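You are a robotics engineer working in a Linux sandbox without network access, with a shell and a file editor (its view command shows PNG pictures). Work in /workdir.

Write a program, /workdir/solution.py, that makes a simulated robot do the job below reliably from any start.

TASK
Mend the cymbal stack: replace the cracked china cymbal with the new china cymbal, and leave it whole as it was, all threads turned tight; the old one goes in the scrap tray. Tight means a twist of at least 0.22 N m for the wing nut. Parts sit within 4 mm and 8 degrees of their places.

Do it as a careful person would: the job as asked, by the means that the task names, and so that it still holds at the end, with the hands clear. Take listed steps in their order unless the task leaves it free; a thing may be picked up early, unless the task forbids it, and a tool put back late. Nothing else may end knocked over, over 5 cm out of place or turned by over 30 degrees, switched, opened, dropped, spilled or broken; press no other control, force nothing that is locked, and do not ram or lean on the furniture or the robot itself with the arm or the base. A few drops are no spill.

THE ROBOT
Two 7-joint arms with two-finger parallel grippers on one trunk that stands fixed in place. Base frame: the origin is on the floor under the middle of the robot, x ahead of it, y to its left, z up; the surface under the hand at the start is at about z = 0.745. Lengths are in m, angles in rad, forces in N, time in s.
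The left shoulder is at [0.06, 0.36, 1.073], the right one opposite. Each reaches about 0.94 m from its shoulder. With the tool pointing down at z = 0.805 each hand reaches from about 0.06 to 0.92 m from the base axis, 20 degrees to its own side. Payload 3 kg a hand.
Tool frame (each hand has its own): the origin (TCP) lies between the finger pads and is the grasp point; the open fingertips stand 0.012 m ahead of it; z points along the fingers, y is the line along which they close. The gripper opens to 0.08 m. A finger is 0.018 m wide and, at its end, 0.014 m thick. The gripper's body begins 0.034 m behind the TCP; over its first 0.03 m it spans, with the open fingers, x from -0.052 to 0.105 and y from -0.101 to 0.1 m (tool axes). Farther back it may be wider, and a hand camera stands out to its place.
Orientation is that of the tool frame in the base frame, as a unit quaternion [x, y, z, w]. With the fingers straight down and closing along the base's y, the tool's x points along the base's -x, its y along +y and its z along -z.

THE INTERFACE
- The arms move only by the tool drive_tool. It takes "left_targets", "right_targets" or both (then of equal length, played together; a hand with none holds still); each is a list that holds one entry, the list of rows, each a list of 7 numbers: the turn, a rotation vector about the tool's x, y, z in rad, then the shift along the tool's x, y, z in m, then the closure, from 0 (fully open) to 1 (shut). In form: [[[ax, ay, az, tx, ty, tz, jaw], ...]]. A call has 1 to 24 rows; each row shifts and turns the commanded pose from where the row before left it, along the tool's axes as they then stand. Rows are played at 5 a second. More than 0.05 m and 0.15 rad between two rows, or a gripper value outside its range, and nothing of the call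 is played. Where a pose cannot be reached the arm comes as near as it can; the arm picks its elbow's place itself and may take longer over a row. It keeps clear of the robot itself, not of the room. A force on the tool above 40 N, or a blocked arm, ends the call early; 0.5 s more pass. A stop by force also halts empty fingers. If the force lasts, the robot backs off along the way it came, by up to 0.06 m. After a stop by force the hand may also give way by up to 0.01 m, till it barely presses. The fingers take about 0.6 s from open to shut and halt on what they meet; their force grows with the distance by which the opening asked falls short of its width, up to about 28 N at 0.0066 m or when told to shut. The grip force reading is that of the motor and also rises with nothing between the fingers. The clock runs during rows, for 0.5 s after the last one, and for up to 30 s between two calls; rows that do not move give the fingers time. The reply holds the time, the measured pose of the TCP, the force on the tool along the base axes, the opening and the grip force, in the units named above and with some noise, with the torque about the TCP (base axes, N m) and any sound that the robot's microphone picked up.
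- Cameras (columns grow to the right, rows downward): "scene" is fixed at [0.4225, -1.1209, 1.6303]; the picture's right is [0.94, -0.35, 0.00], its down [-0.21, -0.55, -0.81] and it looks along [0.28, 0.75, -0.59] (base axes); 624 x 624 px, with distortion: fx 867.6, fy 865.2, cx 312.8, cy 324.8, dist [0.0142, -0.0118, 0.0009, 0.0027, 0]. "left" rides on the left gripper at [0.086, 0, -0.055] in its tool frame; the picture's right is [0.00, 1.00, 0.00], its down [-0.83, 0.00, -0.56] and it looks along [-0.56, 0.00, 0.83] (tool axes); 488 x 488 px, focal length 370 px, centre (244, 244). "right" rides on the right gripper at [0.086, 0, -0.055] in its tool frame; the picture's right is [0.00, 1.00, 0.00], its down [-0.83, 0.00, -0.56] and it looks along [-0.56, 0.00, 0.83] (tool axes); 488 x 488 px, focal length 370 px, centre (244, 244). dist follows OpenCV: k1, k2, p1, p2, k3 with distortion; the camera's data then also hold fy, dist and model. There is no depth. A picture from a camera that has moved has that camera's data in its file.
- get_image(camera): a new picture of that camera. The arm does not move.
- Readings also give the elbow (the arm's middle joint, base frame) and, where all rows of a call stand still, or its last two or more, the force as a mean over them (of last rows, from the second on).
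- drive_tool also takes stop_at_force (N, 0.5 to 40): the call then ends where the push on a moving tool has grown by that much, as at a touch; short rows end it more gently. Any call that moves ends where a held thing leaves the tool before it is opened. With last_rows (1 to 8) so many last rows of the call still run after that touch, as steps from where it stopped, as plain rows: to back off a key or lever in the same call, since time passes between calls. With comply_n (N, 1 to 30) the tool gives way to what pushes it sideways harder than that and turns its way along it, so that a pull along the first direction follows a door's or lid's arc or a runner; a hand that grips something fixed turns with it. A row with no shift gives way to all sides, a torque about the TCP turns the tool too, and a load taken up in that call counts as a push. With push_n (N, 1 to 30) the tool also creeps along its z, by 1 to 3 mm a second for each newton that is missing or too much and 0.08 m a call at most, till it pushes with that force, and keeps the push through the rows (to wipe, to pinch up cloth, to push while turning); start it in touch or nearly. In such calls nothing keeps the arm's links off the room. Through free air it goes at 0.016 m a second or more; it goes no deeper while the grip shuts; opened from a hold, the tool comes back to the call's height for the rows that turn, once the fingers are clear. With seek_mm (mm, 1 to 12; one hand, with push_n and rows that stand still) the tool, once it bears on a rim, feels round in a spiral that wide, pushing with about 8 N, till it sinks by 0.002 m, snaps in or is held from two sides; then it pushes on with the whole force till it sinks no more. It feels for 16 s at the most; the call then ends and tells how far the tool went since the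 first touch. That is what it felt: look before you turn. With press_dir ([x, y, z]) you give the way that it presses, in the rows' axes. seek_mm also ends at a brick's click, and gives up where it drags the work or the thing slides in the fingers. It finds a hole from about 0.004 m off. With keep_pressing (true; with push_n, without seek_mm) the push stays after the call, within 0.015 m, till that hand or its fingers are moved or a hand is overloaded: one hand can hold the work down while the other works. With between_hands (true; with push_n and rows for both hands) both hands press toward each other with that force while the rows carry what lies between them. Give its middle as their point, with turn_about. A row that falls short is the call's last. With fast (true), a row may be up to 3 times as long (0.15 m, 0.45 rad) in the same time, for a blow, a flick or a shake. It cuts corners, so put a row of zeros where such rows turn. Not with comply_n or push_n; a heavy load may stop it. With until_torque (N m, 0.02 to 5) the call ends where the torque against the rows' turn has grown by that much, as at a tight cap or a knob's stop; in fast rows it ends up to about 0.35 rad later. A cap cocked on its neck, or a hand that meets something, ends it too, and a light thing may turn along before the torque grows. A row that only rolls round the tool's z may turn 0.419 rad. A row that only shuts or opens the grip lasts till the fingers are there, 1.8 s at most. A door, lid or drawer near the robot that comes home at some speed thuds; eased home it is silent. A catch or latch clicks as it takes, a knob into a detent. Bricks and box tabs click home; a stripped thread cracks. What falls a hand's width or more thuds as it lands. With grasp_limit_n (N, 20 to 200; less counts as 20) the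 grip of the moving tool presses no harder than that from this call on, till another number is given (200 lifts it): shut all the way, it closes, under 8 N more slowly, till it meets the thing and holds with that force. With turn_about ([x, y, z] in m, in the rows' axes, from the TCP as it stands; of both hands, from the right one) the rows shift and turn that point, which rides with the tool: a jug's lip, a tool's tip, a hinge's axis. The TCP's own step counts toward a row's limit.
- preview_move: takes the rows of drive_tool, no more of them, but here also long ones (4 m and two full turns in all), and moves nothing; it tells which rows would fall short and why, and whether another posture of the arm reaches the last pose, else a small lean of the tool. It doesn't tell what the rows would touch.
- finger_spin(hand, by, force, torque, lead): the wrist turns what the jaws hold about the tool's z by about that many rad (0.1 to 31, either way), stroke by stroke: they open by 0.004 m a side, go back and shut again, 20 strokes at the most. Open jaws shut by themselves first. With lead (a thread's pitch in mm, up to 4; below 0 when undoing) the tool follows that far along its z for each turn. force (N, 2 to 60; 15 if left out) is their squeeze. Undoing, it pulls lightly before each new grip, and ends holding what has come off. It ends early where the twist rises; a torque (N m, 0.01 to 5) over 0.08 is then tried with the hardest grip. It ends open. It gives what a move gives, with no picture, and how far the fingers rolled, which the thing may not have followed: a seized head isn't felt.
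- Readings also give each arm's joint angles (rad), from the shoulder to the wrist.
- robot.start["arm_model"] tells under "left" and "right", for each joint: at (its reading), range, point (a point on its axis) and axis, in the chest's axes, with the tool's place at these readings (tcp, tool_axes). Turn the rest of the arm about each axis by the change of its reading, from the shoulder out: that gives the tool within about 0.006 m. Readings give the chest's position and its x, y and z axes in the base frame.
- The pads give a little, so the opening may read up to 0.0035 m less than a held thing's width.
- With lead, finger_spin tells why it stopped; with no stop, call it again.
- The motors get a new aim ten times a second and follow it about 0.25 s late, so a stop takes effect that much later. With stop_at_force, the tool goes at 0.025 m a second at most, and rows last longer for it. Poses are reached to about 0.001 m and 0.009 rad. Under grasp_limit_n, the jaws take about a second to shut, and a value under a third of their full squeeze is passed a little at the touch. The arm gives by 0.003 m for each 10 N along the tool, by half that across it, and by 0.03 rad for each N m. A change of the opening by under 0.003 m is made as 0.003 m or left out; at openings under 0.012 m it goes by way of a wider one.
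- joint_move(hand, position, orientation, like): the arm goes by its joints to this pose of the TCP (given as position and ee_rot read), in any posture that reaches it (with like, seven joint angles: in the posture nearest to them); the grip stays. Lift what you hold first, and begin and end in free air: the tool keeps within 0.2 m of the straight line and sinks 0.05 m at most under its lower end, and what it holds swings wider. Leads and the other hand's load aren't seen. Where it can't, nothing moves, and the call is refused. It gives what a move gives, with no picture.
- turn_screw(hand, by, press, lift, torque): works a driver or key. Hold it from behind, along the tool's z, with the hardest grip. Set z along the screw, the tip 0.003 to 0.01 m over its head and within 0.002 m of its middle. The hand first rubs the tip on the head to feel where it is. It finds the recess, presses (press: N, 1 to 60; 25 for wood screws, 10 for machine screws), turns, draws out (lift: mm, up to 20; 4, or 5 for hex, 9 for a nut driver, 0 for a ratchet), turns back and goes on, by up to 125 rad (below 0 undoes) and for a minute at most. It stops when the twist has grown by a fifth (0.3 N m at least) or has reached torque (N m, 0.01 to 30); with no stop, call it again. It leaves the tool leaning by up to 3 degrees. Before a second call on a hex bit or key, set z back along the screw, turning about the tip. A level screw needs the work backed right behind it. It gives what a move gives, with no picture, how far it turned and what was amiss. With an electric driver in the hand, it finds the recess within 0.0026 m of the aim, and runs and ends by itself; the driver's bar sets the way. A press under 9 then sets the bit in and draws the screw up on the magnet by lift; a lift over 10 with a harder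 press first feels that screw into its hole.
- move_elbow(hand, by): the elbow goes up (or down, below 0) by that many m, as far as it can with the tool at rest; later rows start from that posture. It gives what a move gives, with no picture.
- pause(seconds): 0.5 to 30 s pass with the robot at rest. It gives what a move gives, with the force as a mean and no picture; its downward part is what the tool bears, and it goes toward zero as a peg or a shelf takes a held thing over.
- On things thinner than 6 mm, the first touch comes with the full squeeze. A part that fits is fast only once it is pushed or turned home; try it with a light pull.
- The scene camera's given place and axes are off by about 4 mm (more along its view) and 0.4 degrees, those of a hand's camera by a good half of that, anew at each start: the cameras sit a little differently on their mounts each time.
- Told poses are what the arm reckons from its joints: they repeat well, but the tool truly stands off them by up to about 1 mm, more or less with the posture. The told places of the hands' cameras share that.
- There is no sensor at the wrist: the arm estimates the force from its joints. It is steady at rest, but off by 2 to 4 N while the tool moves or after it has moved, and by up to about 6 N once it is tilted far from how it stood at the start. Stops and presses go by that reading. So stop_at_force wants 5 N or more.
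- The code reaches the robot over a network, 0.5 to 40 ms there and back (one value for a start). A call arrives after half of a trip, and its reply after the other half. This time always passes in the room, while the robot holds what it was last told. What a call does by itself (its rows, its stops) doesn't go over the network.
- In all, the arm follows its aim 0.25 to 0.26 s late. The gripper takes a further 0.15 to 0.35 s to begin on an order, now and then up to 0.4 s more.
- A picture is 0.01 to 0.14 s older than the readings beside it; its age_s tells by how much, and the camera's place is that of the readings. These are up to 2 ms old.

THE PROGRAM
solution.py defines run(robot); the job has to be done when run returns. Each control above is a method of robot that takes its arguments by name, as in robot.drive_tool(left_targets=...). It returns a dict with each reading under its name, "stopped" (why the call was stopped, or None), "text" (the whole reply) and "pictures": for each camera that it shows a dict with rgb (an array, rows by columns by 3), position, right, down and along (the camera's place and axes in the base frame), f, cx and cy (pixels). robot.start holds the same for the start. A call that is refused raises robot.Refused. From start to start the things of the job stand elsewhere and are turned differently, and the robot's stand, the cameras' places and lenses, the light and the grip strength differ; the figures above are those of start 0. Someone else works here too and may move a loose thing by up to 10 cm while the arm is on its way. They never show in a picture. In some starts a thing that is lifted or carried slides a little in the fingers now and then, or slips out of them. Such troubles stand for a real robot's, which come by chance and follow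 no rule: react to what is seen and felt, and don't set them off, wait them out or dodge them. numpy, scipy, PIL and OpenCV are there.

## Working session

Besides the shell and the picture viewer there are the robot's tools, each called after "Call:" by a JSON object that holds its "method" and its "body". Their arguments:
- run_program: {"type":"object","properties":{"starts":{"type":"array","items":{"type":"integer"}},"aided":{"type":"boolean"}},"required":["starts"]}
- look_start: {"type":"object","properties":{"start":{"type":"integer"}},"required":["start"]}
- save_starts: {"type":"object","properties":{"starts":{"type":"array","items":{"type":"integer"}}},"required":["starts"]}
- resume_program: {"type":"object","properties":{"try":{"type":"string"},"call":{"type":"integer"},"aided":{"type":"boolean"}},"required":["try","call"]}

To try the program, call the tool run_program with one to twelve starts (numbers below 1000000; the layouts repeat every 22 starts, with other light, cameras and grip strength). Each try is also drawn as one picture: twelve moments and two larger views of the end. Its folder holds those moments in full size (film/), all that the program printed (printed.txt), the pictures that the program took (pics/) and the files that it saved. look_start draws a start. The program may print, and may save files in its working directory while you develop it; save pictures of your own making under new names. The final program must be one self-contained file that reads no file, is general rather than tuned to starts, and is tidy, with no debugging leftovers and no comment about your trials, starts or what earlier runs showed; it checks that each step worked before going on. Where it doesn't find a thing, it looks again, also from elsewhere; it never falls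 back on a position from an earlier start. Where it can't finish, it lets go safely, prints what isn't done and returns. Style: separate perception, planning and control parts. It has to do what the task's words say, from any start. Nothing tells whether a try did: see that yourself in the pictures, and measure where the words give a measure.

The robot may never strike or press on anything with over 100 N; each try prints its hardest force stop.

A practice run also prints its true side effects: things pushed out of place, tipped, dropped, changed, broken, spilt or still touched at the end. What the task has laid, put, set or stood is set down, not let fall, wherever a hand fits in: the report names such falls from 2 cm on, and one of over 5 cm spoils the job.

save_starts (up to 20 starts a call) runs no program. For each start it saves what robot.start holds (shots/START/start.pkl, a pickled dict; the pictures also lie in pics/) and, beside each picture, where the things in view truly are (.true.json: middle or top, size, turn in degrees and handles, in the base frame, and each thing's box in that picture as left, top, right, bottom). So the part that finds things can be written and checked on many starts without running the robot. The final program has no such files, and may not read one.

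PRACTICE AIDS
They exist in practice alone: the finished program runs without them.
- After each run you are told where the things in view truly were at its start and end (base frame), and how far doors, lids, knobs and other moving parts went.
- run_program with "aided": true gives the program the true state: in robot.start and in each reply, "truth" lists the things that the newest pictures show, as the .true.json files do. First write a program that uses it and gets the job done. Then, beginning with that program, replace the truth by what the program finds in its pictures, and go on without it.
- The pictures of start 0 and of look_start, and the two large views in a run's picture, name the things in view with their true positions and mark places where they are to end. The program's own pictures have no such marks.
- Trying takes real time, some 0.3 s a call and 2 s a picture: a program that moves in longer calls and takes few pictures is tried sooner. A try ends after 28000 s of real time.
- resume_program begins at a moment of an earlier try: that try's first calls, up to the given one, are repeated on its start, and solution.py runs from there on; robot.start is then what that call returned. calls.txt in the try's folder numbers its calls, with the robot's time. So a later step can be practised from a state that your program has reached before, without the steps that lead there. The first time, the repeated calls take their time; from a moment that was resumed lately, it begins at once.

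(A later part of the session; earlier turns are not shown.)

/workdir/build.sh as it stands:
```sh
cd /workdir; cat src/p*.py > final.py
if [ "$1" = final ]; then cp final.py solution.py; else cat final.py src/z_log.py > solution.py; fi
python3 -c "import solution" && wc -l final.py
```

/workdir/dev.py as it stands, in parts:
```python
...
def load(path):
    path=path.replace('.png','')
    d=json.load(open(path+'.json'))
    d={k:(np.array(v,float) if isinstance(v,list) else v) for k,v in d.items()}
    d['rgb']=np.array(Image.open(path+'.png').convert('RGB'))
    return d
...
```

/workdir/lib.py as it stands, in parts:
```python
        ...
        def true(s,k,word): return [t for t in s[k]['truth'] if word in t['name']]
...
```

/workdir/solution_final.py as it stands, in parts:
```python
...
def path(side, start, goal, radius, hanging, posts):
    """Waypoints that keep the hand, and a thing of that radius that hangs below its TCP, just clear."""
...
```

Call:
{"method": "run_program", "body": {"starts": [79,80,81,82,83,84], "aided": true}}

```text
start 79: the program ran to its end; ended at 850 s after 639 calls; force stops 0; side effects: none; picture: runs/050_start79/film.png
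truly, at the start (base frame, m): cymbal felt middle [0.785, 0.095, 0.845], turned -90.0 degrees; new china cymbal middle [0.81, -0.15, 0.796], turned -90.0 degrees; small bell cymbal middle [0.785, 0.095, 0.823], turned -90.0 degrees; wing nut middle [0.785, 0.095, 0.865], turned -90.0 degrees; cracked china cymbal middle [0.785, 0.095, 0.801], turned -90.0 degrees; scrap top [0.865, -0.377, 0.758], turned -90.0 degrees; table cymbal stand middle [0.785, 0.095, 0.81], turned -90.0 degrees
truly, at the end (base frame, m): cymbal felt middle [0.785, 0.095, 0.844], turned -96.0 degrees; new china cymbal middle [0.786, 0.096, 0.799], turned -94.0 degrees; small bell cymbal middle [0.786, 0.095, 0.822], turned -95.0 degrees; wing nut middle [0.785, 0.095, 0.863], turned 179.0 degrees; cracked china cymbal middle [0.863, -0.377, 0.773], turned -136.0 degrees; scrap top [0.865, -0.377, 0.758], turned -90.0 degrees; scrap tray middle [0.865, -0.377, 0.766], turned -90.0 degrees; table cymbal stand middle [0.785, 0.095, 0.81], turned -93.0 degrees; cymbal kit board middle [0.85, -0.15, 0.783], turned -90.0 degrees; yellow band t-shirt middle [0.962, 0.358, 0.78], its own corners (two of the hem, then the upper outer ends) [[1.004, 0.384, 0.746], [0.964, 0.347, 0.746], [0.849, 0.385, 0.746], [0.932, 0.394, 0.746]], the middle of its top edge [0.93, 0.379, 0.803], 16% lying open
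AFTER -158/-92 -> 179/-93 mean 0.47 min 0.07 max 0.89
The stack is mended, and the cracked china is in the tray. The nut bore a mean twist of 0.46 N m.
calls 639 sim 849.7 real 1630 twist 0.06 after 83 deg | twist 0.46 after 75 deg

start 80: the program ran to its end; ended at 808 s after 620 calls; force stops 0; side effects: none; picture: runs/050_start80/film.png
truly, at the start (base frame, m): cymbal felt middle [0.785, 0.195, 0.845], turned -90.0 degrees; new china cymbal middle [0.81, -0.05, 0.796], turned -90.0 degrees; small bell cymbal middle [0.785, 0.195, 0.823], turned -90.0 degrees; wing nut middle [0.785, 0.195, 0.865], turned -90.0 degrees; cracked china cymbal middle [0.785, 0.195, 0.801], turned -90.0 degrees; scrap top [0.865, -0.277, 0.758], turned -90.0 degrees; table cymbal stand middle [0.785, 0.195, 0.81], turned -90.0 degrees
truly, at the end (base frame, m): cymbal felt middle [0.785, 0.195, 0.844], turned -112.0 degrees; new china cymbal middle [0.786, 0.196, 0.8], turned -110.0 degrees; small bell cymbal middle [0.785, 0.195, 0.822], turned -111.0 degrees; wing nut middle [0.784, 0.195, 0.864], turned -128.0 degrees; cracked china cymbal middle [0.866, -0.277, 0.773], turned -137.0 degrees; scrap top [0.865, -0.277, 0.758], turned -90.0 degrees; table cymbal stand middle [0.784, 0.195, 0.81], turned -111.0 degrees; scrap tray middle [0.865, -0.277, 0.766], turned -90.0 degrees; yellow band t-shirt middle [0.962, 0.458, 0.78], its own corners (two of the hem, then the upper outer ends) [[1.004, 0.485, 0.746], [0.964, 0.448, 0.746], [0.849, 0.485, 0.746], [0.932, 0.494, 0.746]], the middle of its top edge [0.93, 0.479, 0.803], 16% lying open
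AFTER -111/-94 -> -128/-111 mean 0.86 min 0.53 max 1.13
The stack is mended, and the cracked china is in the tray. The nut bore a mean twist of 0.44 N m.
calls 620 sim 807.6 real 1543 twist 0.30 after 83 deg | twist 0.44 after 26 deg

start 81: the program ran to its end; ended at 964 s after 662 calls; force stops 0; side effects: none; picture: runs/050_start81/film.png
truly, at the start (base frame, m): cymbal felt middle [0.785, 0.095, 0.845], turned -90.0 degrees; new china cymbal middle [0.81, -0.15, 0.796], turned -90.0 degrees; small bell cymbal middle [0.785, 0.095, 0.823], turned -90.0 degrees; wing nut middle [0.785, 0.095, 0.865], turned -90.0 degrees; cracked china cymbal middle [0.785, 0.095, 0.801], turned -90.0 degrees; scrap top [0.865, -0.377, 0.758], turned -90.0 degrees; table cymbal stand middle [0.785, 0.095, 0.81], turned -90.0 degrees; cymbal kit board middle [0.85, -0.15, 0.783], turned -90.0 degrees; scrap tray middle [0.865, -0.377, 0.766], turned -90.0 degrees
truly, at the end (base frame, m): cymbal felt middle [0.785, 0.095, 0.844], turned -105.0 degrees; new china cymbal middle [0.786, 0.094, 0.8], turned -99.0 degrees; small bell cymbal middle [0.786, 0.093, 0.822], turned -100.0 degrees; wing nut middle [0.785, 0.094, 0.864], turned -152.0 degrees; cracked china cymbal middle [0.865, -0.378, 0.773], turned -123.0 degrees; scrap top [0.865, -0.377, 0.758], turned -90.0 degrees; scrap tray middle [0.865, -0.377, 0.766], turned -90.0 degrees; table cymbal stand middle [0.785, 0.094, 0.81], turned -101.0 degrees; cymbal kit board middle [0.85, -0.15, 0.783], turned -90.0 degrees; yellow band t-shirt middle [0.962, 0.358, 0.78], its own corners (two of the hem, then the upper outer ends) [[1.004, 0.384, 0.746], [0.964, 0.347, 0.746], [0.849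, 0.385, 0.746], [0.932, 0.394, 0.746]], the middle of its top edge [0.93, 0.379, 0.803], 16% lying open
AFTER -130/-97 -> -152/-101 mean 0.62 min 0.29 max 0.89
The stack is mended, and the cracked china is in the tray. The nut bore a mean twist of 0.48 N m.
calls 662 sim 964.4 real 1688 210:cracked china slipped | 384:wing nut slipped | 402:wing nut lay on its side | twist 0.09 after 83 deg | twist 0.48 after 26 deg

start 82: the program ran to its end; ended at 887 s after 647 calls; force stops 0; side effects: none; picture: runs/050_start82/film.png
truly, at the start (base frame, m): cymbal felt middle [0.785, 0.095, 0.845], turned -90.0 degrees; new china cymbal middle [0.81, -0.15, 0.796], turned -90.0 degrees; small bell cymbal middle [0.785, 0.095, 0.823], turned -90.0 degrees; wing nut middle [0.785, 0.095, 0.865], turned -90.0 degrees; cracked china cymbal middle [0.785, 0.095, 0.801], turned -90.0 degrees; scrap top [0.865, -0.377, 0.758], turned -90.0 degrees; table cymbal stand middle [0.785, 0.095, 0.81], turned -90.0 degrees
truly, at the end (base frame, m): cymbal felt middle [0.785, 0.095, 0.844], turned -123.0 degrees; new china cymbal middle [0.785, 0.096, 0.799], turned -122.0 degrees; small bell cymbal middle [0.786, 0.094, 0.822], turned -122.0 degrees; wing nut middle [0.785, 0.095, 0.864], turned 99.0 degrees; cracked china cymbal middle [0.864, -0.376, 0.773], turned -139.0 degrees; scrap top [0.865, -0.377, 0.758], turned -90.0 degrees; scrap tray middle [0.865, -0.377, 0.766], turned -90.0 degrees; table cymbal stand middle [0.785, 0.095, 0.81], turned -122.0 degrees; cymbal kit board middle [0.85, -0.15, 0.783], turned -90.0 degrees; yellow band t-shirt middle [0.962, 0.358, 0.78], its own corners (two of the hem, then the upper outer ends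) [[1.004, 0.384, 0.746], [0.964, 0.347, 0.746], [0.849, 0.385, 0.746], [0.932, 0.394, 0.746]], the middle of its top edge [0.93, 0.379, 0.803], 16% lying open
AFTER 121/-100 -> 99/-122 mean 0.54 min 0.39 max 0.72
The stack is mended, and the cracked china is in the tray. The nut bore a mean twist of 0.47 N m.
calls 647 sim 886.6 real 1811 twist 0.08 after 83 deg | twist 0.47 after 84 deg

start 83: the program ran to its end; ended at 886 s after 673 calls; force stops 0; side effects: none; picture: runs/050_start83/film.png
truly, at the start (base frame, m): cymbal felt middle [0.785, 0.095, 0.845], turned -90.0 degrees; new china cymbal middle [0.81, -0.15, 0.796], turned -90.0 degrees; small bell cymbal middle [0.785, 0.095, 0.823], turned -90.0 degrees; wing nut middle [0.785, 0.095, 0.865], turned -90.0 degrees; cracked china cymbal middle [0.785, 0.095, 0.801], turned -90.0 degrees; scrap top [0.865, -0.377, 0.758], turned -90.0 degrees; table cymbal stand middle [0.785, 0.095, 0.81], turned -90.0 degrees; cymbal kit board middle [0.85, -0.15, 0.783], turned -90.0 degrees
truly, at the end (base frame, m): cymbal felt middle [0.781, 0.094, 0.844], turned -101.0 degrees; new china cymbal middle [0.781, 0.093, 0.8], turned -101.0 degrees; small bell cymbal middle [0.781, 0.094, 0.822], turned -102.0 degrees; wing nut middle [0.782, 0.095, 0.864], turned -107.0 degrees; cracked china cymbal middle [0.864, -0.376, 0.773], turned -136.0 degrees; scrap top [0.865, -0.377, 0.758], turned -90.0 degrees; scrap tray middle [0.865, -0.377, 0.766], turned -90.0 degrees; table cymbal stand middle [0.782, 0.094, 0.81], turned -101.0 degrees; cymbal kit board middle [0.85, -0.15, 0.783], turned -90.0 degrees; yellow band t-shirt middle [0.962, 0.358, 0.78], its own corners (two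 of the hem, then the upper outer ends) [[1.004, 0.384, 0.746], [0.964, 0.347, 0.746], [0.849, 0.385, 0.746], [0.932, 0.394, 0.746]], the middle of its top edge [0.93, 0.379, 0.803], 16% lying open
AFTER -86/-97 -> -107/-101 mean 0.61 min 0.15 max 0.99
The stack is mended, and the cracked china is in the tray. The nut bore a mean twist of 0.49 N m.
calls 673 sim 886.5 real 1801 twist -0.02 after 83 deg | twist 0.07 after 83 deg | twist 0.49 after 26 deg

start 84: the program ran to its end; ended at 833 s after 596 calls; force stops 0; side effects: none; picture: runs/050_start84/film.png
truly, at the start (base frame, m): cymbal felt middle [0.785, 0.095, 0.845], turned -90.0 degrees; new china cymbal middle [0.81, -0.15, 0.796], turned -90.0 degrees; small bell cymbal middle [0.785, 0.095, 0.823], turned -90.0 degrees; wing nut middle [0.785, 0.095, 0.865], turned -90.0 degrees; cracked china cymbal middle [0.785, 0.095, 0.801], turned -90.0 degrees; scrap top [0.865, -0.377, 0.758], turned -90.0 degrees; cymbal kit board middle [0.85, -0.15, 0.783], turned -90.0 degrees; table cymbal stand middle [0.785, 0.095, 0.81], turned -90.0 degrees
truly, at the end (base frame, m): cymbal felt middle [0.783, 0.097, 0.844], turned -118.0 degrees; new china cymbal middle [0.782, 0.097, 0.799], turned -121.0 degrees; small bell cymbal middle [0.784, 0.097, 0.822], turned -122.0 degrees; wing nut middle [0.783, 0.096, 0.864], turned -48.0 degrees; cracked china cymbal middle [0.864, -0.378, 0.773], turned -136.0 degrees; scrap top [0.865, -0.377, 0.758], turned -90.0 degrees; scrap tray middle [0.865, -0.377, 0.766], turned -90.0 degrees; table cymbal stand middle [0.783, 0.096, 0.81], turned -121.0 degrees; cymbal kit board middle [0.85, -0.15, 0.783], turned -90.0 degrees;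 yellow band t-shirt middle [0.962, 0.358, 0.78], its own corners (two of the hem, then the upper outer ends) [[1.004, 0.384, 0.746], [0.964, 0.347, 0.746], [0.849, 0.385, 0.746], [0.932, 0.394, 0.746]], the middle of its top edge [0.93, 0.379, 0.803], 16% lying open
AFTER -27/-101 -> -48/-121 mean 0.63 min 0.46 max 0.72
The stack is mended, and the cracked china is in the tray. The nut bore a mean twist of 0.43 N m.
calls 596 sim 833.1 real 1473 twist 0.43 after 64 deg
```

```bash
cd /workdir; sh build.sh final; awk 'length>120{print FILENAME": "FNR": "length}' solution.py; grep -n -i -E "truth|open\(|debug|trial|start [0-9]|pickle|_log|print\(" solution.py; cp solution.py solution_final.py; rm -rf src_v8; cp -r src src_v8; md5sum solution.py
```

```text
1378 final.py
1372:            print(f'Gave up {name}: {setback}. Not done:', ', '.join(name for name, _ in steps[index:]))
1375:        print('The stack is mended, and the cracked china is in the tray.',
fcd68ce2f087c9b74e5daf25cc224656  solution.py
```

Call:
{"method": "run_program", "body": {"starts": [132,133,134,135,136,137,138,139,140,141,142,143]}}

```text
start 132: the program ran to its end; ended at 841 s after 621 calls; force stops 0; side effects: none; picture: runs/051_start132/film.png
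truly, at the start (base frame, m): cymbal felt middle [0.785, 0.095, 0.845], turned -90.0 degrees; new china cymbal middle [0.81, -0.15, 0.796], turned -90.0 degrees; small bell cymbal middle [0.785, 0.095, 0.823], turned -90.0 degrees; wing nut middle [0.785, 0.095, 0.865], turned -90.0 degrees; cracked china cymbal middle [0.785, 0.095, 0.801], turned -90.0 degrees; scrap top [0.865, -0.377, 0.758], turned -90.0 degrees; cymbal kit board middle [0.85, -0.15, 0.783], turned -90.0 degrees; table cymbal stand middle [0.785, 0.095, 0.81], turned -90.0 degrees
truly, at the end (base frame, m): cymbal felt middle [0.784, 0.094, 0.844], turned -110.0 degrees; new china cymbal middle [0.782, 0.093, 0.8], turned -109.0 degrees; small bell cymbal middle [0.784, 0.094, 0.822], turned -109.0 degrees; wing nut middle [0.784, 0.094, 0.864], turned 156.0 degrees; cracked china cymbal middle [0.865, -0.377, 0.773], turned -136.0 degrees; scrap top [0.865, -0.377, 0.758], turned -90.0 degrees; scrap tray middle [0.865, -0.377, 0.766], turned -90.0 degrees; table cymbal stand middle [0.784, 0.094, 0.81], turned -108.0 degrees; cymbal kit board middle [0.85, -0.15, 0.783], turned -90.0 degrees; yellow band t-shirt middle [0.962, 0.358, 0.78], its own corners (two of the hem, then the upper outer ends) [[1.004, 0.384, 0.746], [0.964, 0.347, 0.746], [0.849, 0.385, 0.746], [0.932, 0.394, 0.746]], the middle of its top edge [0.93, 0.379, 0.803], 16% lying open
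The stack is mended, and the cracked china is in the tray. The nut bore a mean twist of 0.41 N m.

start 133: the program ran to its end; ended at 820 s after 594 calls; force stops 0; side effects: none; picture: runs/051_start133/film.png
truly, at the start (base frame, m): cymbal felt middle [0.785, 0.095, 0.845], turned -90.0 degrees; new china cymbal middle [0.81, -0.15, 0.796], turned -90.0 degrees; small bell cymbal middle [0.785, 0.095, 0.823], turned -90.0 degrees; wing nut middle [0.785, 0.095, 0.865], turned -90.0 degrees; cracked china cymbal middle [0.785, 0.095, 0.801], turned -90.0 degrees; scrap top [0.865, -0.377, 0.758], turned -90.0 degrees; table cymbal stand middle [0.785, 0.095, 0.81], turned -90.0 degrees; cymbal kit board middle [0.85, -0.15, 0.783], turned -90.0 degrees; scrap tray middle [0.865, -0.377, 0.766], turned -90.0 degrees; yellow band t-shirt middle [0.962, 0.358, 0.78], its own corners (two of the hem, then the upper outer ends) [[1.004, 0.384, 0.746], [0.964, 0.347, 0.746], [0.849, 0.385, 0.746], [0.932, 0.394, 0.746]], the middle of its top edge [0.93, 0.379, 0.803], 16% lying open
truly, at the end (base frame, m): cymbal felt middle [0.785, 0.095, 0.844], turned -97.0 degrees; new china cymbal middle [0.784, 0.095, 0.799], turned -99.0 degrees; small bell cymbal middle [0.786, 0.096, 0.822], turned -99.0 degrees; wing nut middle [0.785, 0.095, 0.864], turned 139.0 degrees; cracked china cymbal middle [0.865, -0.376, 0.773], turned -136.0 degrees; scrap top [0.865, -0.377, 0.758], turned -90.0 degrees; scrap tray middle [0.865, -0.377, 0.766], turned -90.0 degrees; table cymbal stand middle [0.785, 0.095, 0.81], turned -98.0 degrees; cymbal kit board middle [0.85, -0.15, 0.783], turned -90.0 degrees; yellow band t-shirt middle [0.962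, 0.358, 0.78], its own corners (two of the hem, then the upper outer ends) [[1.004, 0.384, 0.746], [0.964, 0.347, 0.746], [0.849, 0.385, 0.746], [0.932, 0.394, 0.746]], the middle of its top edge [0.93, 0.379, 0.803], 16% lying open
The stack is mended, and the cracked china is in the tray. The nut bore a mean twist of 0.42 N m.

start 134: the program ran to its end; ended at 813 s after 594 calls; force stops 0; side effects: none; picture: runs/051_start134/film.png
truly, at the start (base frame, m): cymbal felt middle [0.835, 0.195, 0.845], turned -90.0 degrees; new china cymbal middle [0.86, -0.05, 0.796], turned -90.0 degrees; small bell cymbal middle [0.835, 0.195, 0.823], turned -90.0 degrees; wing nut middle [0.835, 0.195, 0.865], turned -90.0 degrees; cracked china cymbal middle [0.835, 0.195, 0.801], turned -90.0 degrees; scrap top [0.915, -0.277, 0.758], turned -90.0 degrees; scrap tray middle [0.915, -0.277, 0.766], turned -90.0 degrees; cymbal kit board middle [0.9, -0.05, 0.783], turned -90.0 degrees
truly, at the end (base frame, m): cymbal felt middle [0.835, 0.193, 0.844], turned -102.0 degrees; new china cymbal middle [0.835, 0.192, 0.799], turned -99.0 degrees; small bell cymbal middle [0.834, 0.192, 0.822], turned -100.0 degrees; wing nut middle [0.834, 0.194, 0.864], turned 104.0 degrees; cracked china cymbal middle [0.915, -0.279, 0.773], turned -134.0 degrees; scrap top [0.915, -0.278, 0.758], turned -90.0 degrees; table cymbal stand middle [0.834, 0.194, 0.81], turned -98.0 degrees; scrap tray middle [0.915, -0.278, 0.766], turned -90.0 degrees
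The stack is mended, and the cracked china is in the tray. The nut bore a mean twist of 0.42 N m.

start 135: the program ran to its end; ended at 738 s after 512 calls; force stops 0; side effects: none; picture: runs/051_start135/film.png
truly, at the start (base frame, m): cymbal felt middle [0.785, 0.145, 0.845], turned -90.0 degrees; new china cymbal middle [0.81, -0.1, 0.796], turned -90.0 degrees; small bell cymbal middle [0.785, 0.145, 0.823], turned -90.0 degrees; wing nut middle [0.785, 0.145, 0.865], turned -90.0 degrees; cracked china cymbal middle [0.785, 0.145, 0.801], turned -90.0 degrees; scrap top [0.865, -0.327, 0.758], turned -90.0 degrees; table cymbal stand middle [0.785, 0.145, 0.81], turned -90.0 degrees; cymbal kit board middle [0.85, -0.1, 0.783], turned -90.0 degrees
truly, at the end (base frame, m): cymbal felt middle [0.786, 0.145, 0.844], turned -92.0 degrees; new china cymbal middle [0.787, 0.145, 0.799], turned -92.0 degrees; small bell cymbal middle [0.787, 0.144, 0.822], turned -92.0 degrees; wing nut middle [0.786, 0.144, 0.864], turned -157.0 degrees; cracked china cymbal middle [0.865, -0.327, 0.773], turned -137.0 degrees; scrap top [0.865, -0.327, 0.758], turned -90.0 degrees; scrap tray middle [0.865, -0.327, 0.766], turned -90.0 degrees; table cymbal stand middle [0.786, 0.144, 0.81], turned -91.0 degrees; yellow band t-shirt middle [0.962, 0.408, 0.78], its own corners (two of the hem, then the upper outer ends) [[1.004, 0.434, 0.746], [0.964, 0.397, 0.746], [0.849, 0.435, 0.746], [0.932, 0.444, 0.746]], the middle of its top edge [0.93, 0.429, 0.803], 16% lying open
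The stack is mended, and the cracked china is in the tray. The nut bore a mean twist of 0.42 N m.

start 136: the program ran to its end; ended at 752 s after 551 calls; force stops 0; side effects: none; picture: runs/051_start136/film.png
truly, at the start (base frame, m): cymbal felt middle [0.785, 0.095, 0.845], turned -90.0 degrees; new china cymbal middle [0.81, -0.15, 0.796], turned -90.0 degrees; small bell cymbal middle [0.785, 0.095, 0.823], turned -90.0 degrees; wing nut middle [0.785, 0.095, 0.865], turned -90.0 degrees; cracked china cymbal middle [0.785, 0.095, 0.801], turned -90.0 degrees; scrap top [0.865, -0.377, 0.758], turned -90.0 degrees; cymbal kit board middle [0.85, -0.15, 0.783], turned -90.0 degrees; table cymbal stand middle [0.785, 0.095, 0.81], turned -90.0 degrees; scrap tray middle [0.865, -0.377, 0.766], turned -90.0 degrees
truly, at the end (base frame, m): cymbal felt middle [0.784, 0.094, 0.844], turned -102.0 degrees; new china cymbal middle [0.783, 0.094, 0.799], turned -103.0 degrees; small bell cymbal middle [0.784, 0.095, 0.822], turned -104.0 degrees; wing nut middle [0.785, 0.094, 0.863], turned -157.0 degrees; cracked china cymbal middle [0.864, -0.376, 0.773], turned -136.0 degrees; scrap top [0.865, -0.378, 0.758], turned -90.0 degrees; scrap tray middle [0.865, -0.378, 0.766], turned -90.0 degrees; table cymbal stand middle [0.785, 0.094, 0.81], turned -103.0 degrees; cymbal kit board middle [0.85, -0.151, 0.783], turned -90.0 degrees; yellow band t-shirt middle [0.962, 0.358, 0.78], its own corners (two of the hem, then the upper outer ends) [[1.004, 0.384, 0.746], [0.964, 0.347, 0.746], [0.849, 0.385, 0.746], [0.932, 0.394, 0.746]], the middle of its top edge [0.93, 0.379, 0.803], 16% lying open
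The stack is mended, and the cracked china is in the tray. The nut bore a mean twist of 0.47 N m.

start 137: the program ran to its end; ended at 742 s after 517 calls; force stops 0; side effects: none; picture: runs/051_start137/film.png
truly, at the start (base frame, m): cymbal felt middle [0.785, 0.145, 0.845], turned -90.0 degrees; new china cymbal middle [0.81, -0.1, 0.796], turned -90.0 degrees; small bell cymbal middle [0.785, 0.145, 0.823], turned -90.0 degrees; wing nut middle [0.785, 0.145, 0.865], turned -90.0 degrees; cracked china cymbal middle [0.785, 0.145, 0.801], turned -90.0 degrees; scrap top [0.865, -0.327, 0.758], turned -90.0 degrees; cymbal kit board middle [0.85, -0.1, 0.783], turned -90.0 degrees; table cymbal stand middle [0.785, 0.145, 0.81], turned -90.0 degrees; scrap tray middle [0.865, -0.327, 0.766], turned -90.0 degrees
truly, at the end (base frame, m): cymbal felt middle [0.784, 0.145, 0.844], turned -94.0 degrees; new china cymbal middle [0.785, 0.144, 0.8], turned -91.0 degrees; small bell cymbal middle [0.785, 0.144, 0.822], turned -92.0 degrees; wing nut middle [0.784, 0.144, 0.864], turned -66.0 degrees; cracked china cymbal middle [0.864, -0.328, 0.773], turned -136.0 degrees; scrap top [0.865, -0.327, 0.758], turned -90.0 degrees; scrap tray middle [0.865, -0.327, 0.766], turned -90.0 degrees; table cymbal stand middle [0.784, 0.144, 0.81], turned -91.0 degrees; yellow band t-shirt middle [0.962, 0.408, 0.78], its own corners (two of the hem, then the upper outer ends) [[1.004, 0.435, 0.746], [0.964, 0.398, 0.746], [0.849, 0.435, 0.746], [0.932, 0.444, 0.746]], the middle of its top edge [0.93, 0.429, 0.803], 16% lying open
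The stack is mended, and the cracked china is in the tray. The nut bore a mean twist of 0.43 N m.

start 138: the program ran to its end; ended at 853 s after 615 calls; force stops 0; side effects: none; picture: runs/051_start138/film.png
truly, at the start (base frame, m): cymbal felt middle [0.785, 0.095, 0.845], turned -90.0 degrees; new china cymbal middle [0.81, -0.15, 0.796], turned -90.0 degrees; small bell cymbal middle [0.785, 0.095, 0.823], turned -90.0 degrees; wing nut middle [0.785, 0.095, 0.865], turned -90.0 degrees; cracked china cymbal middle [0.785, 0.095, 0.801], turned -90.0 degrees; scrap top [0.865, -0.377, 0.758], turned -90.0 degrees; table cymbal stand middle [0.785, 0.095, 0.81], turned -90.0 degrees
truly, at the end (base frame, m): cymbal felt middle [0.783, 0.095, 0.844], turned -94.0 degrees; new china cymbal middle [0.783, 0.094, 0.8], turned -95.0 degrees; small bell cymbal middle [0.782, 0.095, 0.822], turned -95.0 degrees; wing nut middle [0.783, 0.095, 0.864], turned -150.0 degrees; cracked china cymbal middle [0.864, -0.377, 0.773], turned -137.0 degrees; scrap top [0.865, -0.377, 0.758], turned -90.0 degrees; scrap tray middle [0.865, -0.377, 0.766], turned -90.0 degrees; table cymbal stand middle [0.783, 0.095, 0.81], turned -94.0 degrees; cymbal kit board middle [0.85, -0.15, 0.783], turned -90.0 degrees; yellow band t-shirt middle [0.962, 0.358, 0.78], its own corners (two of the hem, then the upper outer ends) [[1.004, 0.384, 0.746], [0.964, 0.347, 0.746], [0.849, 0.385, 0.746], [0.932, 0.394, 0.746]], the middle of its top edge [0.93, 0.379, 0.803], 16% lying open
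The stack is mended, and the cracked china is in the tray. The nut bore a mean twist of 0.38 N m.

start 139: the program ran to its end; ended at 869 s after 654 calls; force stops 0; side effects: none; picture: runs/051_start139/film.png
truly, at the start (base frame, m): cymbal felt middle [0.835, 0.195, 0.845], turned -90.0 degrees; new china cymbal middle [0.86, -0.05, 0.796], turned -90.0 degrees; small bell cymbal middle [0.835, 0.195, 0.823], turned -90.0 degrees; wing nut middle [0.835, 0.195, 0.865], turned -90.0 degrees; cracked china cymbal middle [0.835, 0.195, 0.801], turned -90.0 degrees; scrap top [0.915, -0.277, 0.758], turned -90.0 degrees; table cymbal stand middle [0.835, 0.195, 0.81], turned -90.0 degrees
truly, at the end (base frame, m): cymbal felt middle [0.836, 0.196, 0.844], turned -107.0 degrees; new china cymbal middle [0.836, 0.197, 0.8], turned -103.0 degrees; small bell cymbal middle [0.837, 0.195, 0.822], turned -104.0 degrees; wing nut middle [0.835, 0.196, 0.864], turned 152.0 degrees; cracked china cymbal middle [0.914, -0.277, 0.773], turned -133.0 degrees; scrap top [0.915, -0.277, 0.758], turned -90.0 degrees; table cymbal stand middle [0.835, 0.196, 0.81], turned -103.0 degrees; scrap tray middle [0.915, -0.277, 0.766], turned -90.0 degrees
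The stack is mended, and the cracked china is in the tray. The nut bore a mean twist of 0.48 N m.

start 140: the program ran to its end; ended at 735 s after 521 calls; force stops 0; side effects: none; picture: runs/051_start140/film.png
truly, at the start (base frame, m): cymbal felt middle [0.785, 0.095, 0.845], turned -90.0 degrees; new china cymbal middle [0.81, -0.15, 0.796], turned -90.0 degrees; small bell cymbal middle [0.785, 0.095, 0.823], turned -90.0 degrees; wing nut middle [0.785, 0.095, 0.865], turned -90.0 degrees; cracked china cymbal middle [0.785, 0.095, 0.801], turned -90.0 degrees; scrap top [0.865, -0.377, 0.758], turned -90.0 degrees; table cymbal stand middle [0.785, 0.095, 0.81], turned -90.0 degrees; cymbal kit board middle [0.85, -0.15, 0.783], turned -90.0 degrees; scrap tray middle [0.865, -0.377, 0.766], turned -90.0 degrees
truly, at the end (base frame, m): cymbal felt middle [0.784, 0.095, 0.844], turned -91.0 degrees; new china cymbal middle [0.784, 0.094, 0.8], turned -92.0 degrees; small bell cymbal middle [0.785, 0.095, 0.822], turned -92.0 degrees; wing nut middle [0.785, 0.095, 0.864], turned -72.0 degrees; cracked china cymbal middle [0.865, -0.375, 0.773], turned -137.0 degrees; scrap top [0.865, -0.377, 0.758], turned -90.0 degrees; scrap tray middle [0.865, -0.377, 0.766], turned -90.0 degrees; table cymbal stand middle [0.785, 0.095, 0.81], turned -92.0 degrees; cymbal kit board middle [0.85, -0.15, 0.783], turned -90.0 degrees; yellow band t-shirt middle [0.962, 0.358, 0.78], its own corners (two of the hem, then the upper outer ends) [[1.004, 0.384, 0.746], [0.964, 0.347, 0.746], [0.849, 0.385, 0.746], [0.932, 0.394, 0.746]], the middle of its top edge [0.93, 0.379, 0.803], 16% lying open
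The stack is mended, and the cracked china is in the tray. The nut bore a mean twist of 0.44 N m.

start 141: the program ran to its end; ended at 721 s after 507 calls; force stops 0; side effects: none; picture: runs/051_start141/film.png
truly, at the start (base frame, m): cymbal felt middle [0.785, 0.095, 0.845], turned -90.0 degrees; new china cymbal middle [0.81, -0.15, 0.796], turned -90.0 degrees; small bell cymbal middle [0.785, 0.095, 0.823], turned -90.0 degrees; wing nut middle [0.785, 0.095, 0.865], turned -90.0 degrees; cracked china cymbal middle [0.785, 0.095, 0.801], turned -90.0 degrees; scrap top [0.865, -0.377, 0.758], turned -90.0 degrees; table cymbal stand middle [0.785, 0.095, 0.81], turned -90.0 degrees
truly, at the end (base frame, m): cymbal felt middle [0.786, 0.096, 0.844], turned -92.0 degrees; new china cymbal middle [0.787, 0.096, 0.799], turned -93.0 degrees; small bell cymbal middle [0.787, 0.095, 0.822], turned -94.0 degrees; wing nut middle [0.786, 0.095, 0.864], turned -168.0 degrees; cracked china cymbal middle [0.867, -0.378, 0.773], turned -136.0 degrees; scrap top [0.865, -0.377, 0.758], turned -90.0 degrees; scrap tray middle [0.865, -0.377, 0.766], turned -90.0 degrees; table cymbal stand middle [0.786, 0.095, 0.81], turned -93.0 degrees; cymbal kit board middle [0.85, -0.15, 0.783], turned -90.0 degrees; yellow band t-shirt middle [0.962, 0.358, 0.78], its own corners (two of the hem, then the upper outer ends) [[1.004, 0.385, 0.746], [0.964, 0.348, 0.746], [0.849, 0.385, 0.746], [0.932, 0.394, 0.746]], the middle of its top edge [0.93, 0.379, 0.803], 16% lying open
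The stack is mended, and the cracked china is in the tray. The nut bore a mean twist of 0.41 N m.

start 142: the program ran to its end; ended at 785 s after 566 calls; force stops 0; side effects: none; picture: runs/051_start142/film.png
truly, at the start (base frame, m): cymbal felt middle [0.785, 0.145, 0.845], turned -90.0 degrees; new china cymbal middle [0.81, -0.1, 0.796], turned -90.0 degrees; small bell cymbal middle [0.785, 0.145, 0.823], turned -90.0 degrees; wing nut middle [0.785, 0.145, 0.865], turned -90.0 degrees; cracked china cymbal middle [0.785, 0.145, 0.801], turned -90.0 degrees; scrap top [0.865, -0.327, 0.758], turned -90.0 degrees; scrap tray middle [0.865, -0.327, 0.766], turned -90.0 degrees; cymbal kit board middle [0.85, -0.1, 0.783], turned -90.0 degrees; table cymbal stand middle [0.785, 0.145, 0.81], turned -90.0 degrees
truly, at the end (base frame, m): cymbal felt middle [0.784, 0.145, 0.844], turned -103.0 degrees; new china cymbal middle [0.785, 0.144, 0.8], turned -101.0 degrees; small bell cymbal middle [0.785, 0.144, 0.822], turned -101.0 degrees; wing nut middle [0.784, 0.144, 0.864], turned -131.0 degrees; cracked china cymbal middle [0.863, -0.33, 0.773], turned -137.0 degrees; scrap top [0.865, -0.327, 0.758], turned -90.0 degrees; scrap tray middle [0.865, -0.327, 0.766], turned -90.0 degrees; table cymbal stand middle [0.784, 0.144, 0.81], turned -100.0 degrees; yellow band t-shirt middle [0.962, 0.408, 0.78], its own corners (two of the hem, then the upper outer ends) [[1.004, 0.434, 0.746], [0.964, 0.397, 0.746], [0.849, 0.435, 0.746], [0.932, 0.444, 0.746]], the middle of its top edge [0.93, 0.429, 0.803], 16% lying open
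The stack is mended, and the cracked china is in the tray. The nut bore a mean twist of 0.49 N m.

start 143: the program ran to its end; ended at 932 s after 656 calls; force stops 0; side effects: none; picture: runs/051_start143/film.png
truly, at the start (base frame, m): cymbal felt middle [0.785, 0.095, 0.845], turned -90.0 degrees; new china cymbal middle [0.81, -0.15, 0.796], turned -90.0 degrees; small bell cymbal middle [0.785, 0.095, 0.823], turned -90.0 degrees; wing nut middle [0.785, 0.095, 0.865], turned -90.0 degrees; cracked china cymbal middle [0.785, 0.095, 0.801], turned -90.0 degrees; scrap top [0.865, -0.377, 0.758], turned -90.0 degrees; table cymbal stand middle [0.785, 0.095, 0.81], turned -90.0 degrees; yellow band t-shirt middle [0.962, 0.358, 0.78], its own corners (two of the hem, then the upper outer ends) [[1.004, 0.384, 0.746], [0.964, 0.347, 0.746], [0.849, 0.385, 0.746], [0.932, 0.394, 0.746]], the middle of its top edge [0.93, 0.379, 0.803], 16% lying open; scrap tray middle [0.865, -0.377, 0.766], turned -90.0 degrees
truly, at the end (base frame, m): cymbal felt middle [0.785, 0.095, 0.844], turned -96.0 degrees; new china cymbal middle [0.785, 0.094, 0.8], turned -95.0 degrees; small bell cymbal middle [0.786, 0.095, 0.822], turned -95.0 degrees; wing nut middle [0.785, 0.095, 0.864], turned -138.0 degrees; cracked china cymbal middle [0.865, -0.376, 0.773], turned -136.0 degrees; scrap top [0.865, -0.377, 0.758], turned -90.0 degrees; scrap tray middle [0.865, -0.377, 0.766], turned -90.0 degrees; table cymbal stand middle [0.785, 0.095, 0.81], turned -94.0 degrees; cymbal kit board middle [0.85, -0.15, 0.783], turned -90.0 degrees; yellow band t-shirt middle [0.962, 0.358, 0.78], its own corners (two of the hem, then the upper outer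 ends) [[1.004, 0.384, 0.746], [0.964, 0.347, 0.746], [0.849, 0.385, 0.746], [0.932, 0.394, 0.746]], the middle of its top edge [0.93, 0.379, 0.803], 16% lying open
The stack is mended, and the cracked china is in the tray. The nut bore a mean twist of 0.40 N m.
```

```bash
cd /workdir; md5sum solution.py solution_final.py; ls -d runs/051_start*; python3 - <<'E'
import json,glob,os
for d in sorted(glob.glob('runs/051_start*')):
    out={}
    fs=sorted(glob.glob(d+'/pics/*.json'))
    for f in fs:
        if f.endswith('.true.json'): continue
        j=json.load(open(f))
        b=os.path.basename(f)[:-5]
        n,c=b.split('_',1)
        if c=='scene': continue
        p=j.get('position')
        if p and p[2]>1.08: out.setdefault(c,[]).append(n)
    print(d,len(fs),out)
    print('   ',open(d+'/printed.txt').read()[:400].replace('\n',' | '))
E
```

```text
fcd68ce2f087c9b74e5daf25cc224656  solution.py
fcd68ce2f087c9b74e5daf25cc224656  solution_final.py
runs/051_start132
runs/051_start133
runs/051_start134
runs/051_start135
runs/051_start136
runs/051_start137
runs/051_start138
runs/051_start139
runs/051_start140
runs/051_start141
runs/051_start142
runs/051_start143
runs/051_start132 122 {'left': ['000', '004', '009', '011'], 'right': ['000', '015', '017', '237', '260']}
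    The stack is mended, and the cracked china is in the tray. The nut bore a mean twist of 0.41 N m. | 
runs/051_start133 121 {'left': ['000', '004', '009', '011'], 'right': ['015', '017', '231', '256']}
    The stack is mended, and the cracked china is in the tray. The nut bore a mean twist of 0.42 N m. | 
runs/051_start134 123 {'left': ['000', '004', '009', '011'], 'right': ['000', '015', '017', '245', '269']}
    The stack is mended, and the cracked china is in the tray. The nut bore a mean twist of 0.42 N m. | 
runs/051_start135 120 {'left': ['000', '004', '009', '011'], 'right': ['000', '015', '017', '232', '253']}
    The stack is mended, and the cracked china is in the tray. The nut bore a mean twist of 0.42 N m. | 
runs/051_start136 124 {'left': ['000', '004', '009', '011'], 'right': ['000', '015', '017', '245', '269']}
    The stack is mended, and the cracked china is in the tray. The nut bore a mean twist of 0.47 N m. | 
runs/051_start137 120 {'left': ['000', '004', '009', '011'], 'right': ['000', '015', '017', '237', '262']}
    The stack is mended, and the cracked china is in the tray. The nut bore a mean twist of 0.43 N m. | 
runs/051_start138 123 {'left': ['000', '004', '009', '011'], 'right': ['000', '015', '017', '270', '294']}
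    The stack is mended, and the cracked china is in the tray. The nut bore a mean twist of 0.38 N m. | 
runs/051_start139 129 {'right': ['000', '015', '017', '232', '254'], 'left': ['004', '009', '011']}
    The stack is mended, and the cracked china is in the tray. The nut bore a mean twist of 0.48 N m. | 
runs/051_start140 120 {'right': ['000', '015', '017', '223', '247'], 'left': ['004', '009', '011']}
    The stack is mended, and the cracked china is in the tray. The nut bore a mean twist of 0.44 N m. | 
runs/051_start141 121 {'left': ['000', '004', '009', '011'], 'right': ['000', '015', '017', '228', '252']}
    The stack is mended, and the cracked china is in the tray. The nut bore a mean twist of 0.41 N m. | 
runs/051_start142 122 {'left': ['000', '004', '009', '011'], 'right': ['000', '015', '017', '229', '254']}
    The stack is mended, and the cracked china is in the tray. The nut bore a mean twist of 0.49 N m. | 
runs/051_start143 128 {'left': ['000', '004', '009', '011', '420'], 'right': ['000', '015', '017', '242', '266']}
    The stack is mended, and the cracked china is in the tray. The nut bore a mean twist of 0.40 N m. | 
```

View /workdir/runs/051_start143/film.png

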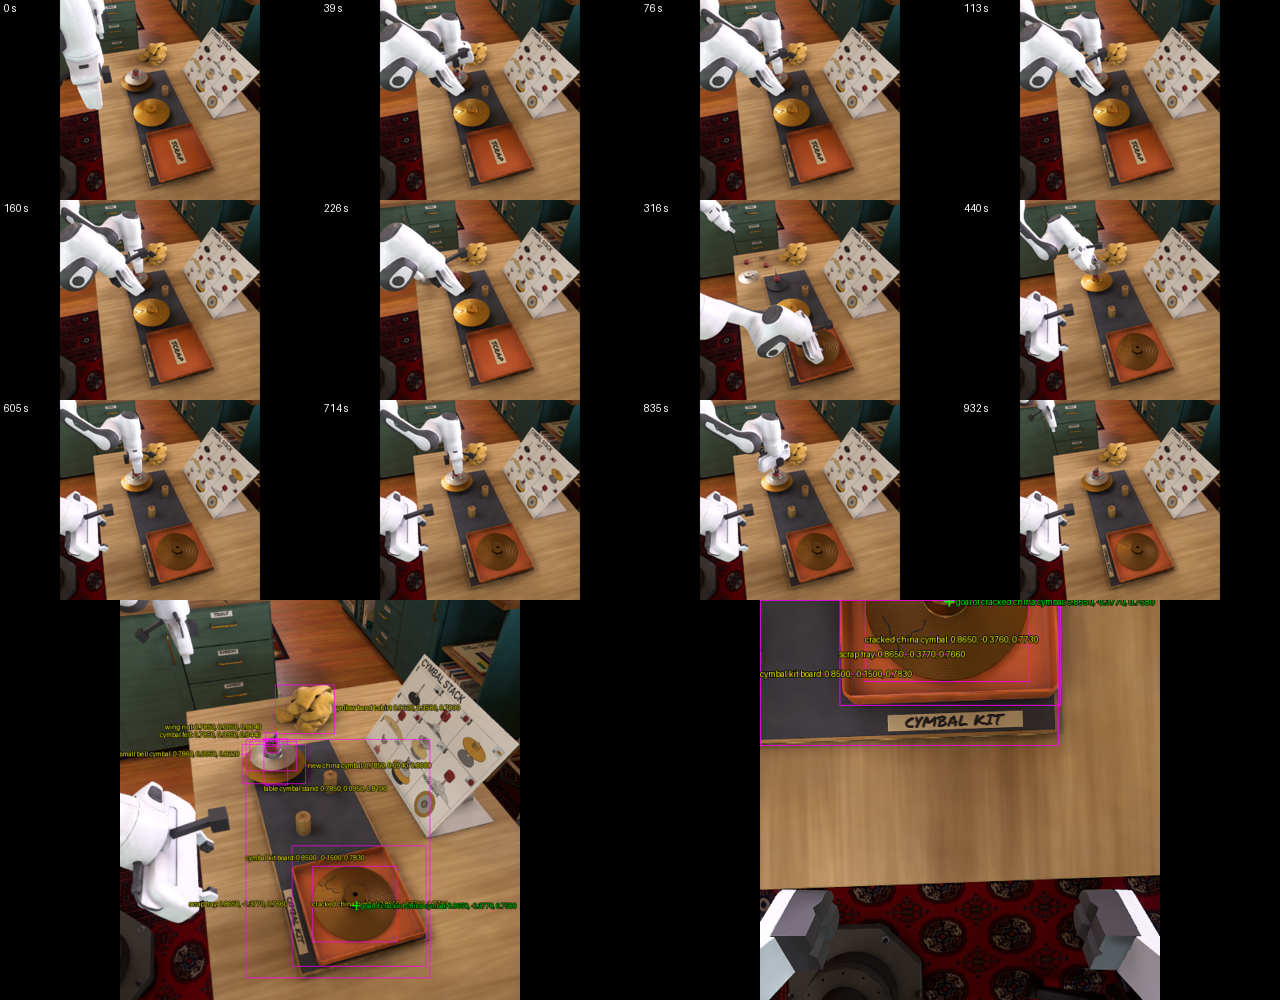

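```bash
cd /workdir; for s in 143 139 135; do echo == $s; ls runs/051_start$s/pics/*.png | xargs -n1 basename | sed 's/.png//' | tr '\n' ' '; echo; done; sed -n 395,440p runs/051_start143/calls.txt | cut -c1-160
python3 - <<'E'
import glob,os
from PIL import Image,ImageDraw
fs=[f for f in sorted(glob.glob('runs/051_start143/pics/*.png')) if 370<=int(os.path.basename(f)[:3])<=450]
print(len(fs))
W=6;n=len(fs);H=(n+W-1)//W
im=Image.new('RGB',(W*260,H*260))
for i,f in enumerate(fs):
    t=Image.open(f).convert('RGB').resize((260,260)); ImageDraw.Draw(t).text((4,4),os.path.basename(f),fill='cyan'); im.paste(t,((i%W)*260,(i//W)*260))
im.save('chk_143.png')
E
```

```text
== 143
000_left 000_right 000_scene 004_left 006_left 009_left 011_left 015_right 017_right 020_left 025_left 035_left 042_left 048_left 059_left 066_left 077_left 087_left 097_left 107_left 113_left 121_left 132_left 140_left 143_left 145_left 148_left 153_left 157_left 164_left 166_left 168_left 172_left 175_left 180_left 184_left 186_left 189_left 192_left 195_left 200_left 208_left 211_left 213_left 216_left 219_left 224_left 230_left 232_left 235_left 238_left 242_right 245_right 249_right 255_right 258_right 260_right 263_right 266_right 268_right 273_right 278_right 280_right 282_right 285_right 290_left 292_left 296_left 301_left 304_left 307_left 313_left 317_left 319_left 321_left 326_left 332_left 334_left 337_left 342_left 346_left 348_left 350_left 354_left 357_left 359_left 363_left 367_left 371_left 373_left 375_left 379_left 385_left 387_left 390_left 396_left 400_left 402_left 404_left 410_left 415_left 417_left 420_left 422_left 425_left 430_left 435_left 437_left 440_left 444_left 448_left 457_left 465_left 472_left 477_left 484_left 491_left 497_left 502_left 507_left 514_left 521_left 529_left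 537_left 602_left 609_left 615_left 680_left 
== 139
000_left 000_right 000_scene 004_left 006_left 009_left 011_left 015_right 017_right 020_left 025_left 034_left 041_left 048_left 058_left 064_left 073_left 081_left 089_left 095_left 102_left 111_left 121_left 132_left 134_left 137_left 140_left 145_left 149_left 155_left 157_left 159_left 164_left 167_left 172_left 177_left 179_left 182_left 185_left 188_left 193_left 200_left 203_left 205_left 208_left 211_left 216_left 220_left 222_left 224_left 228_left 232_right 234_right 239_right 243_right 245_right 248_right 251_right 254_right 256_right 261_right 265_right 267_right 269_right 272_right 277_left 279_left 283_left 287_left 290_left 293_left 297_left 301_left 303_left 305_left 310_left 318_left 320_left 323_left 330_left 334_left 336_left 338_left 342_left 347_left 349_left 352_left 358_left 362_left 364_left 366_left 371_left 378_left 380_left 383_left 387_left 391_left 393_left 396_left 401_left 405_left 407_left 410_left 416_left 418_left 424_left 426_left 430_left 432_left 438_left 442_left 449_left 456_left 465_left 470_left 478_left 484_left 493_left 498_left 505_left 514_left 522_left 529_left 536_left 543_left 550_left 615_left 621_left 685_left 
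== 135
000_left 000_right 000_scene 004_left 006_left 009_left 011_left 015_right 017_right 020_left 025_left 034_left 042_left 052_left 062_left 068_left 075_left 081_left 088_left 094_left 104_left 113_left 123_left 134_left 136_left 139_left 142_left 147_left 151_left 158_left 160_left 162_left 166_left 169_left 174_left 177_left 179_left 181_left 185_left 188_left 192_left 200_left 202_left 205_left 208_left 211_left 216_left 220_left 222_left 224_left 228_left 232_right 234_right 239_right 242_right 244_right 246_right 250_right 253_right 255_right 259_right 264_right 266_right 268_right 271_right 276_left 278_left 282_left 286_left 288_left 292_left 296_left 300_left 302_left 304_left 309_left 314_left 316_left 319_left 323_left 328_left 330_left 332_left 336_left 340_left 342_left 345_left 350_left 354_left 356_left 358_left 362_left 373_left 375_left 378_left 384_left 388_left 390_left 392_left 398_left 405_left 407_left 410_left 415_left 419_left 425_left 430_left 437_left 442_left 448_left 454_left 462_left 467_left 474_left 480_left 486_left 494_left 502_left 511_left 521_left 
395 572.8 s drive_tool
396 574.5 s drive_tool
397 574.5 s get_image
398 575.5 s drive_tool
399 577.1 s drive_tool
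400 578.2 s drive_tool
401 578.2 s get_image
402 579.2 s drive_tool
403 580.1 s drive_tool
404 581.1 s drive_tool
405 582.0 s drive_tool
406 583.3 s drive_tool
407 585.5 s drive_tool
408 586.6 s drive_tool
409 589.1 s drive_tool
410 589.1 s get_image
411 590.1 s drive_tool
412 591.0 s drive_tool
413 591.9 s drive_tool
414 593.7 s drive_tool
415 596.0 s drive_tool
416 598.2 s drive_tool
417 600.6 s drive_tool
418 600.6 s get_image
419 601.6 s drive_tool
420 603.1 s drive_tool
421 605.4 s drive_tool
422 607.7 s drive_tool
423 610.0 s drive_tool
424 610.0 s get_image
425 611.4 s drive_tool
426 614.9 s drive_tool
427 617.2 s drive_tool
428 619.5 s drive_tool
429 619.5 s get_image
430 620.5 s drive_tool
431 621.4 s drive_tool
432 622.8 s drive_tool
433 625.1 s drive_tool
434 626.7 s drive_tool
435 629.1 s drive_tool
436 629.1 s get_image
437 630.1 s drive_tool
438 631.4 s drive_tool
439 634.5 s drive_tool
440 636.6 s drive_tool
23
```

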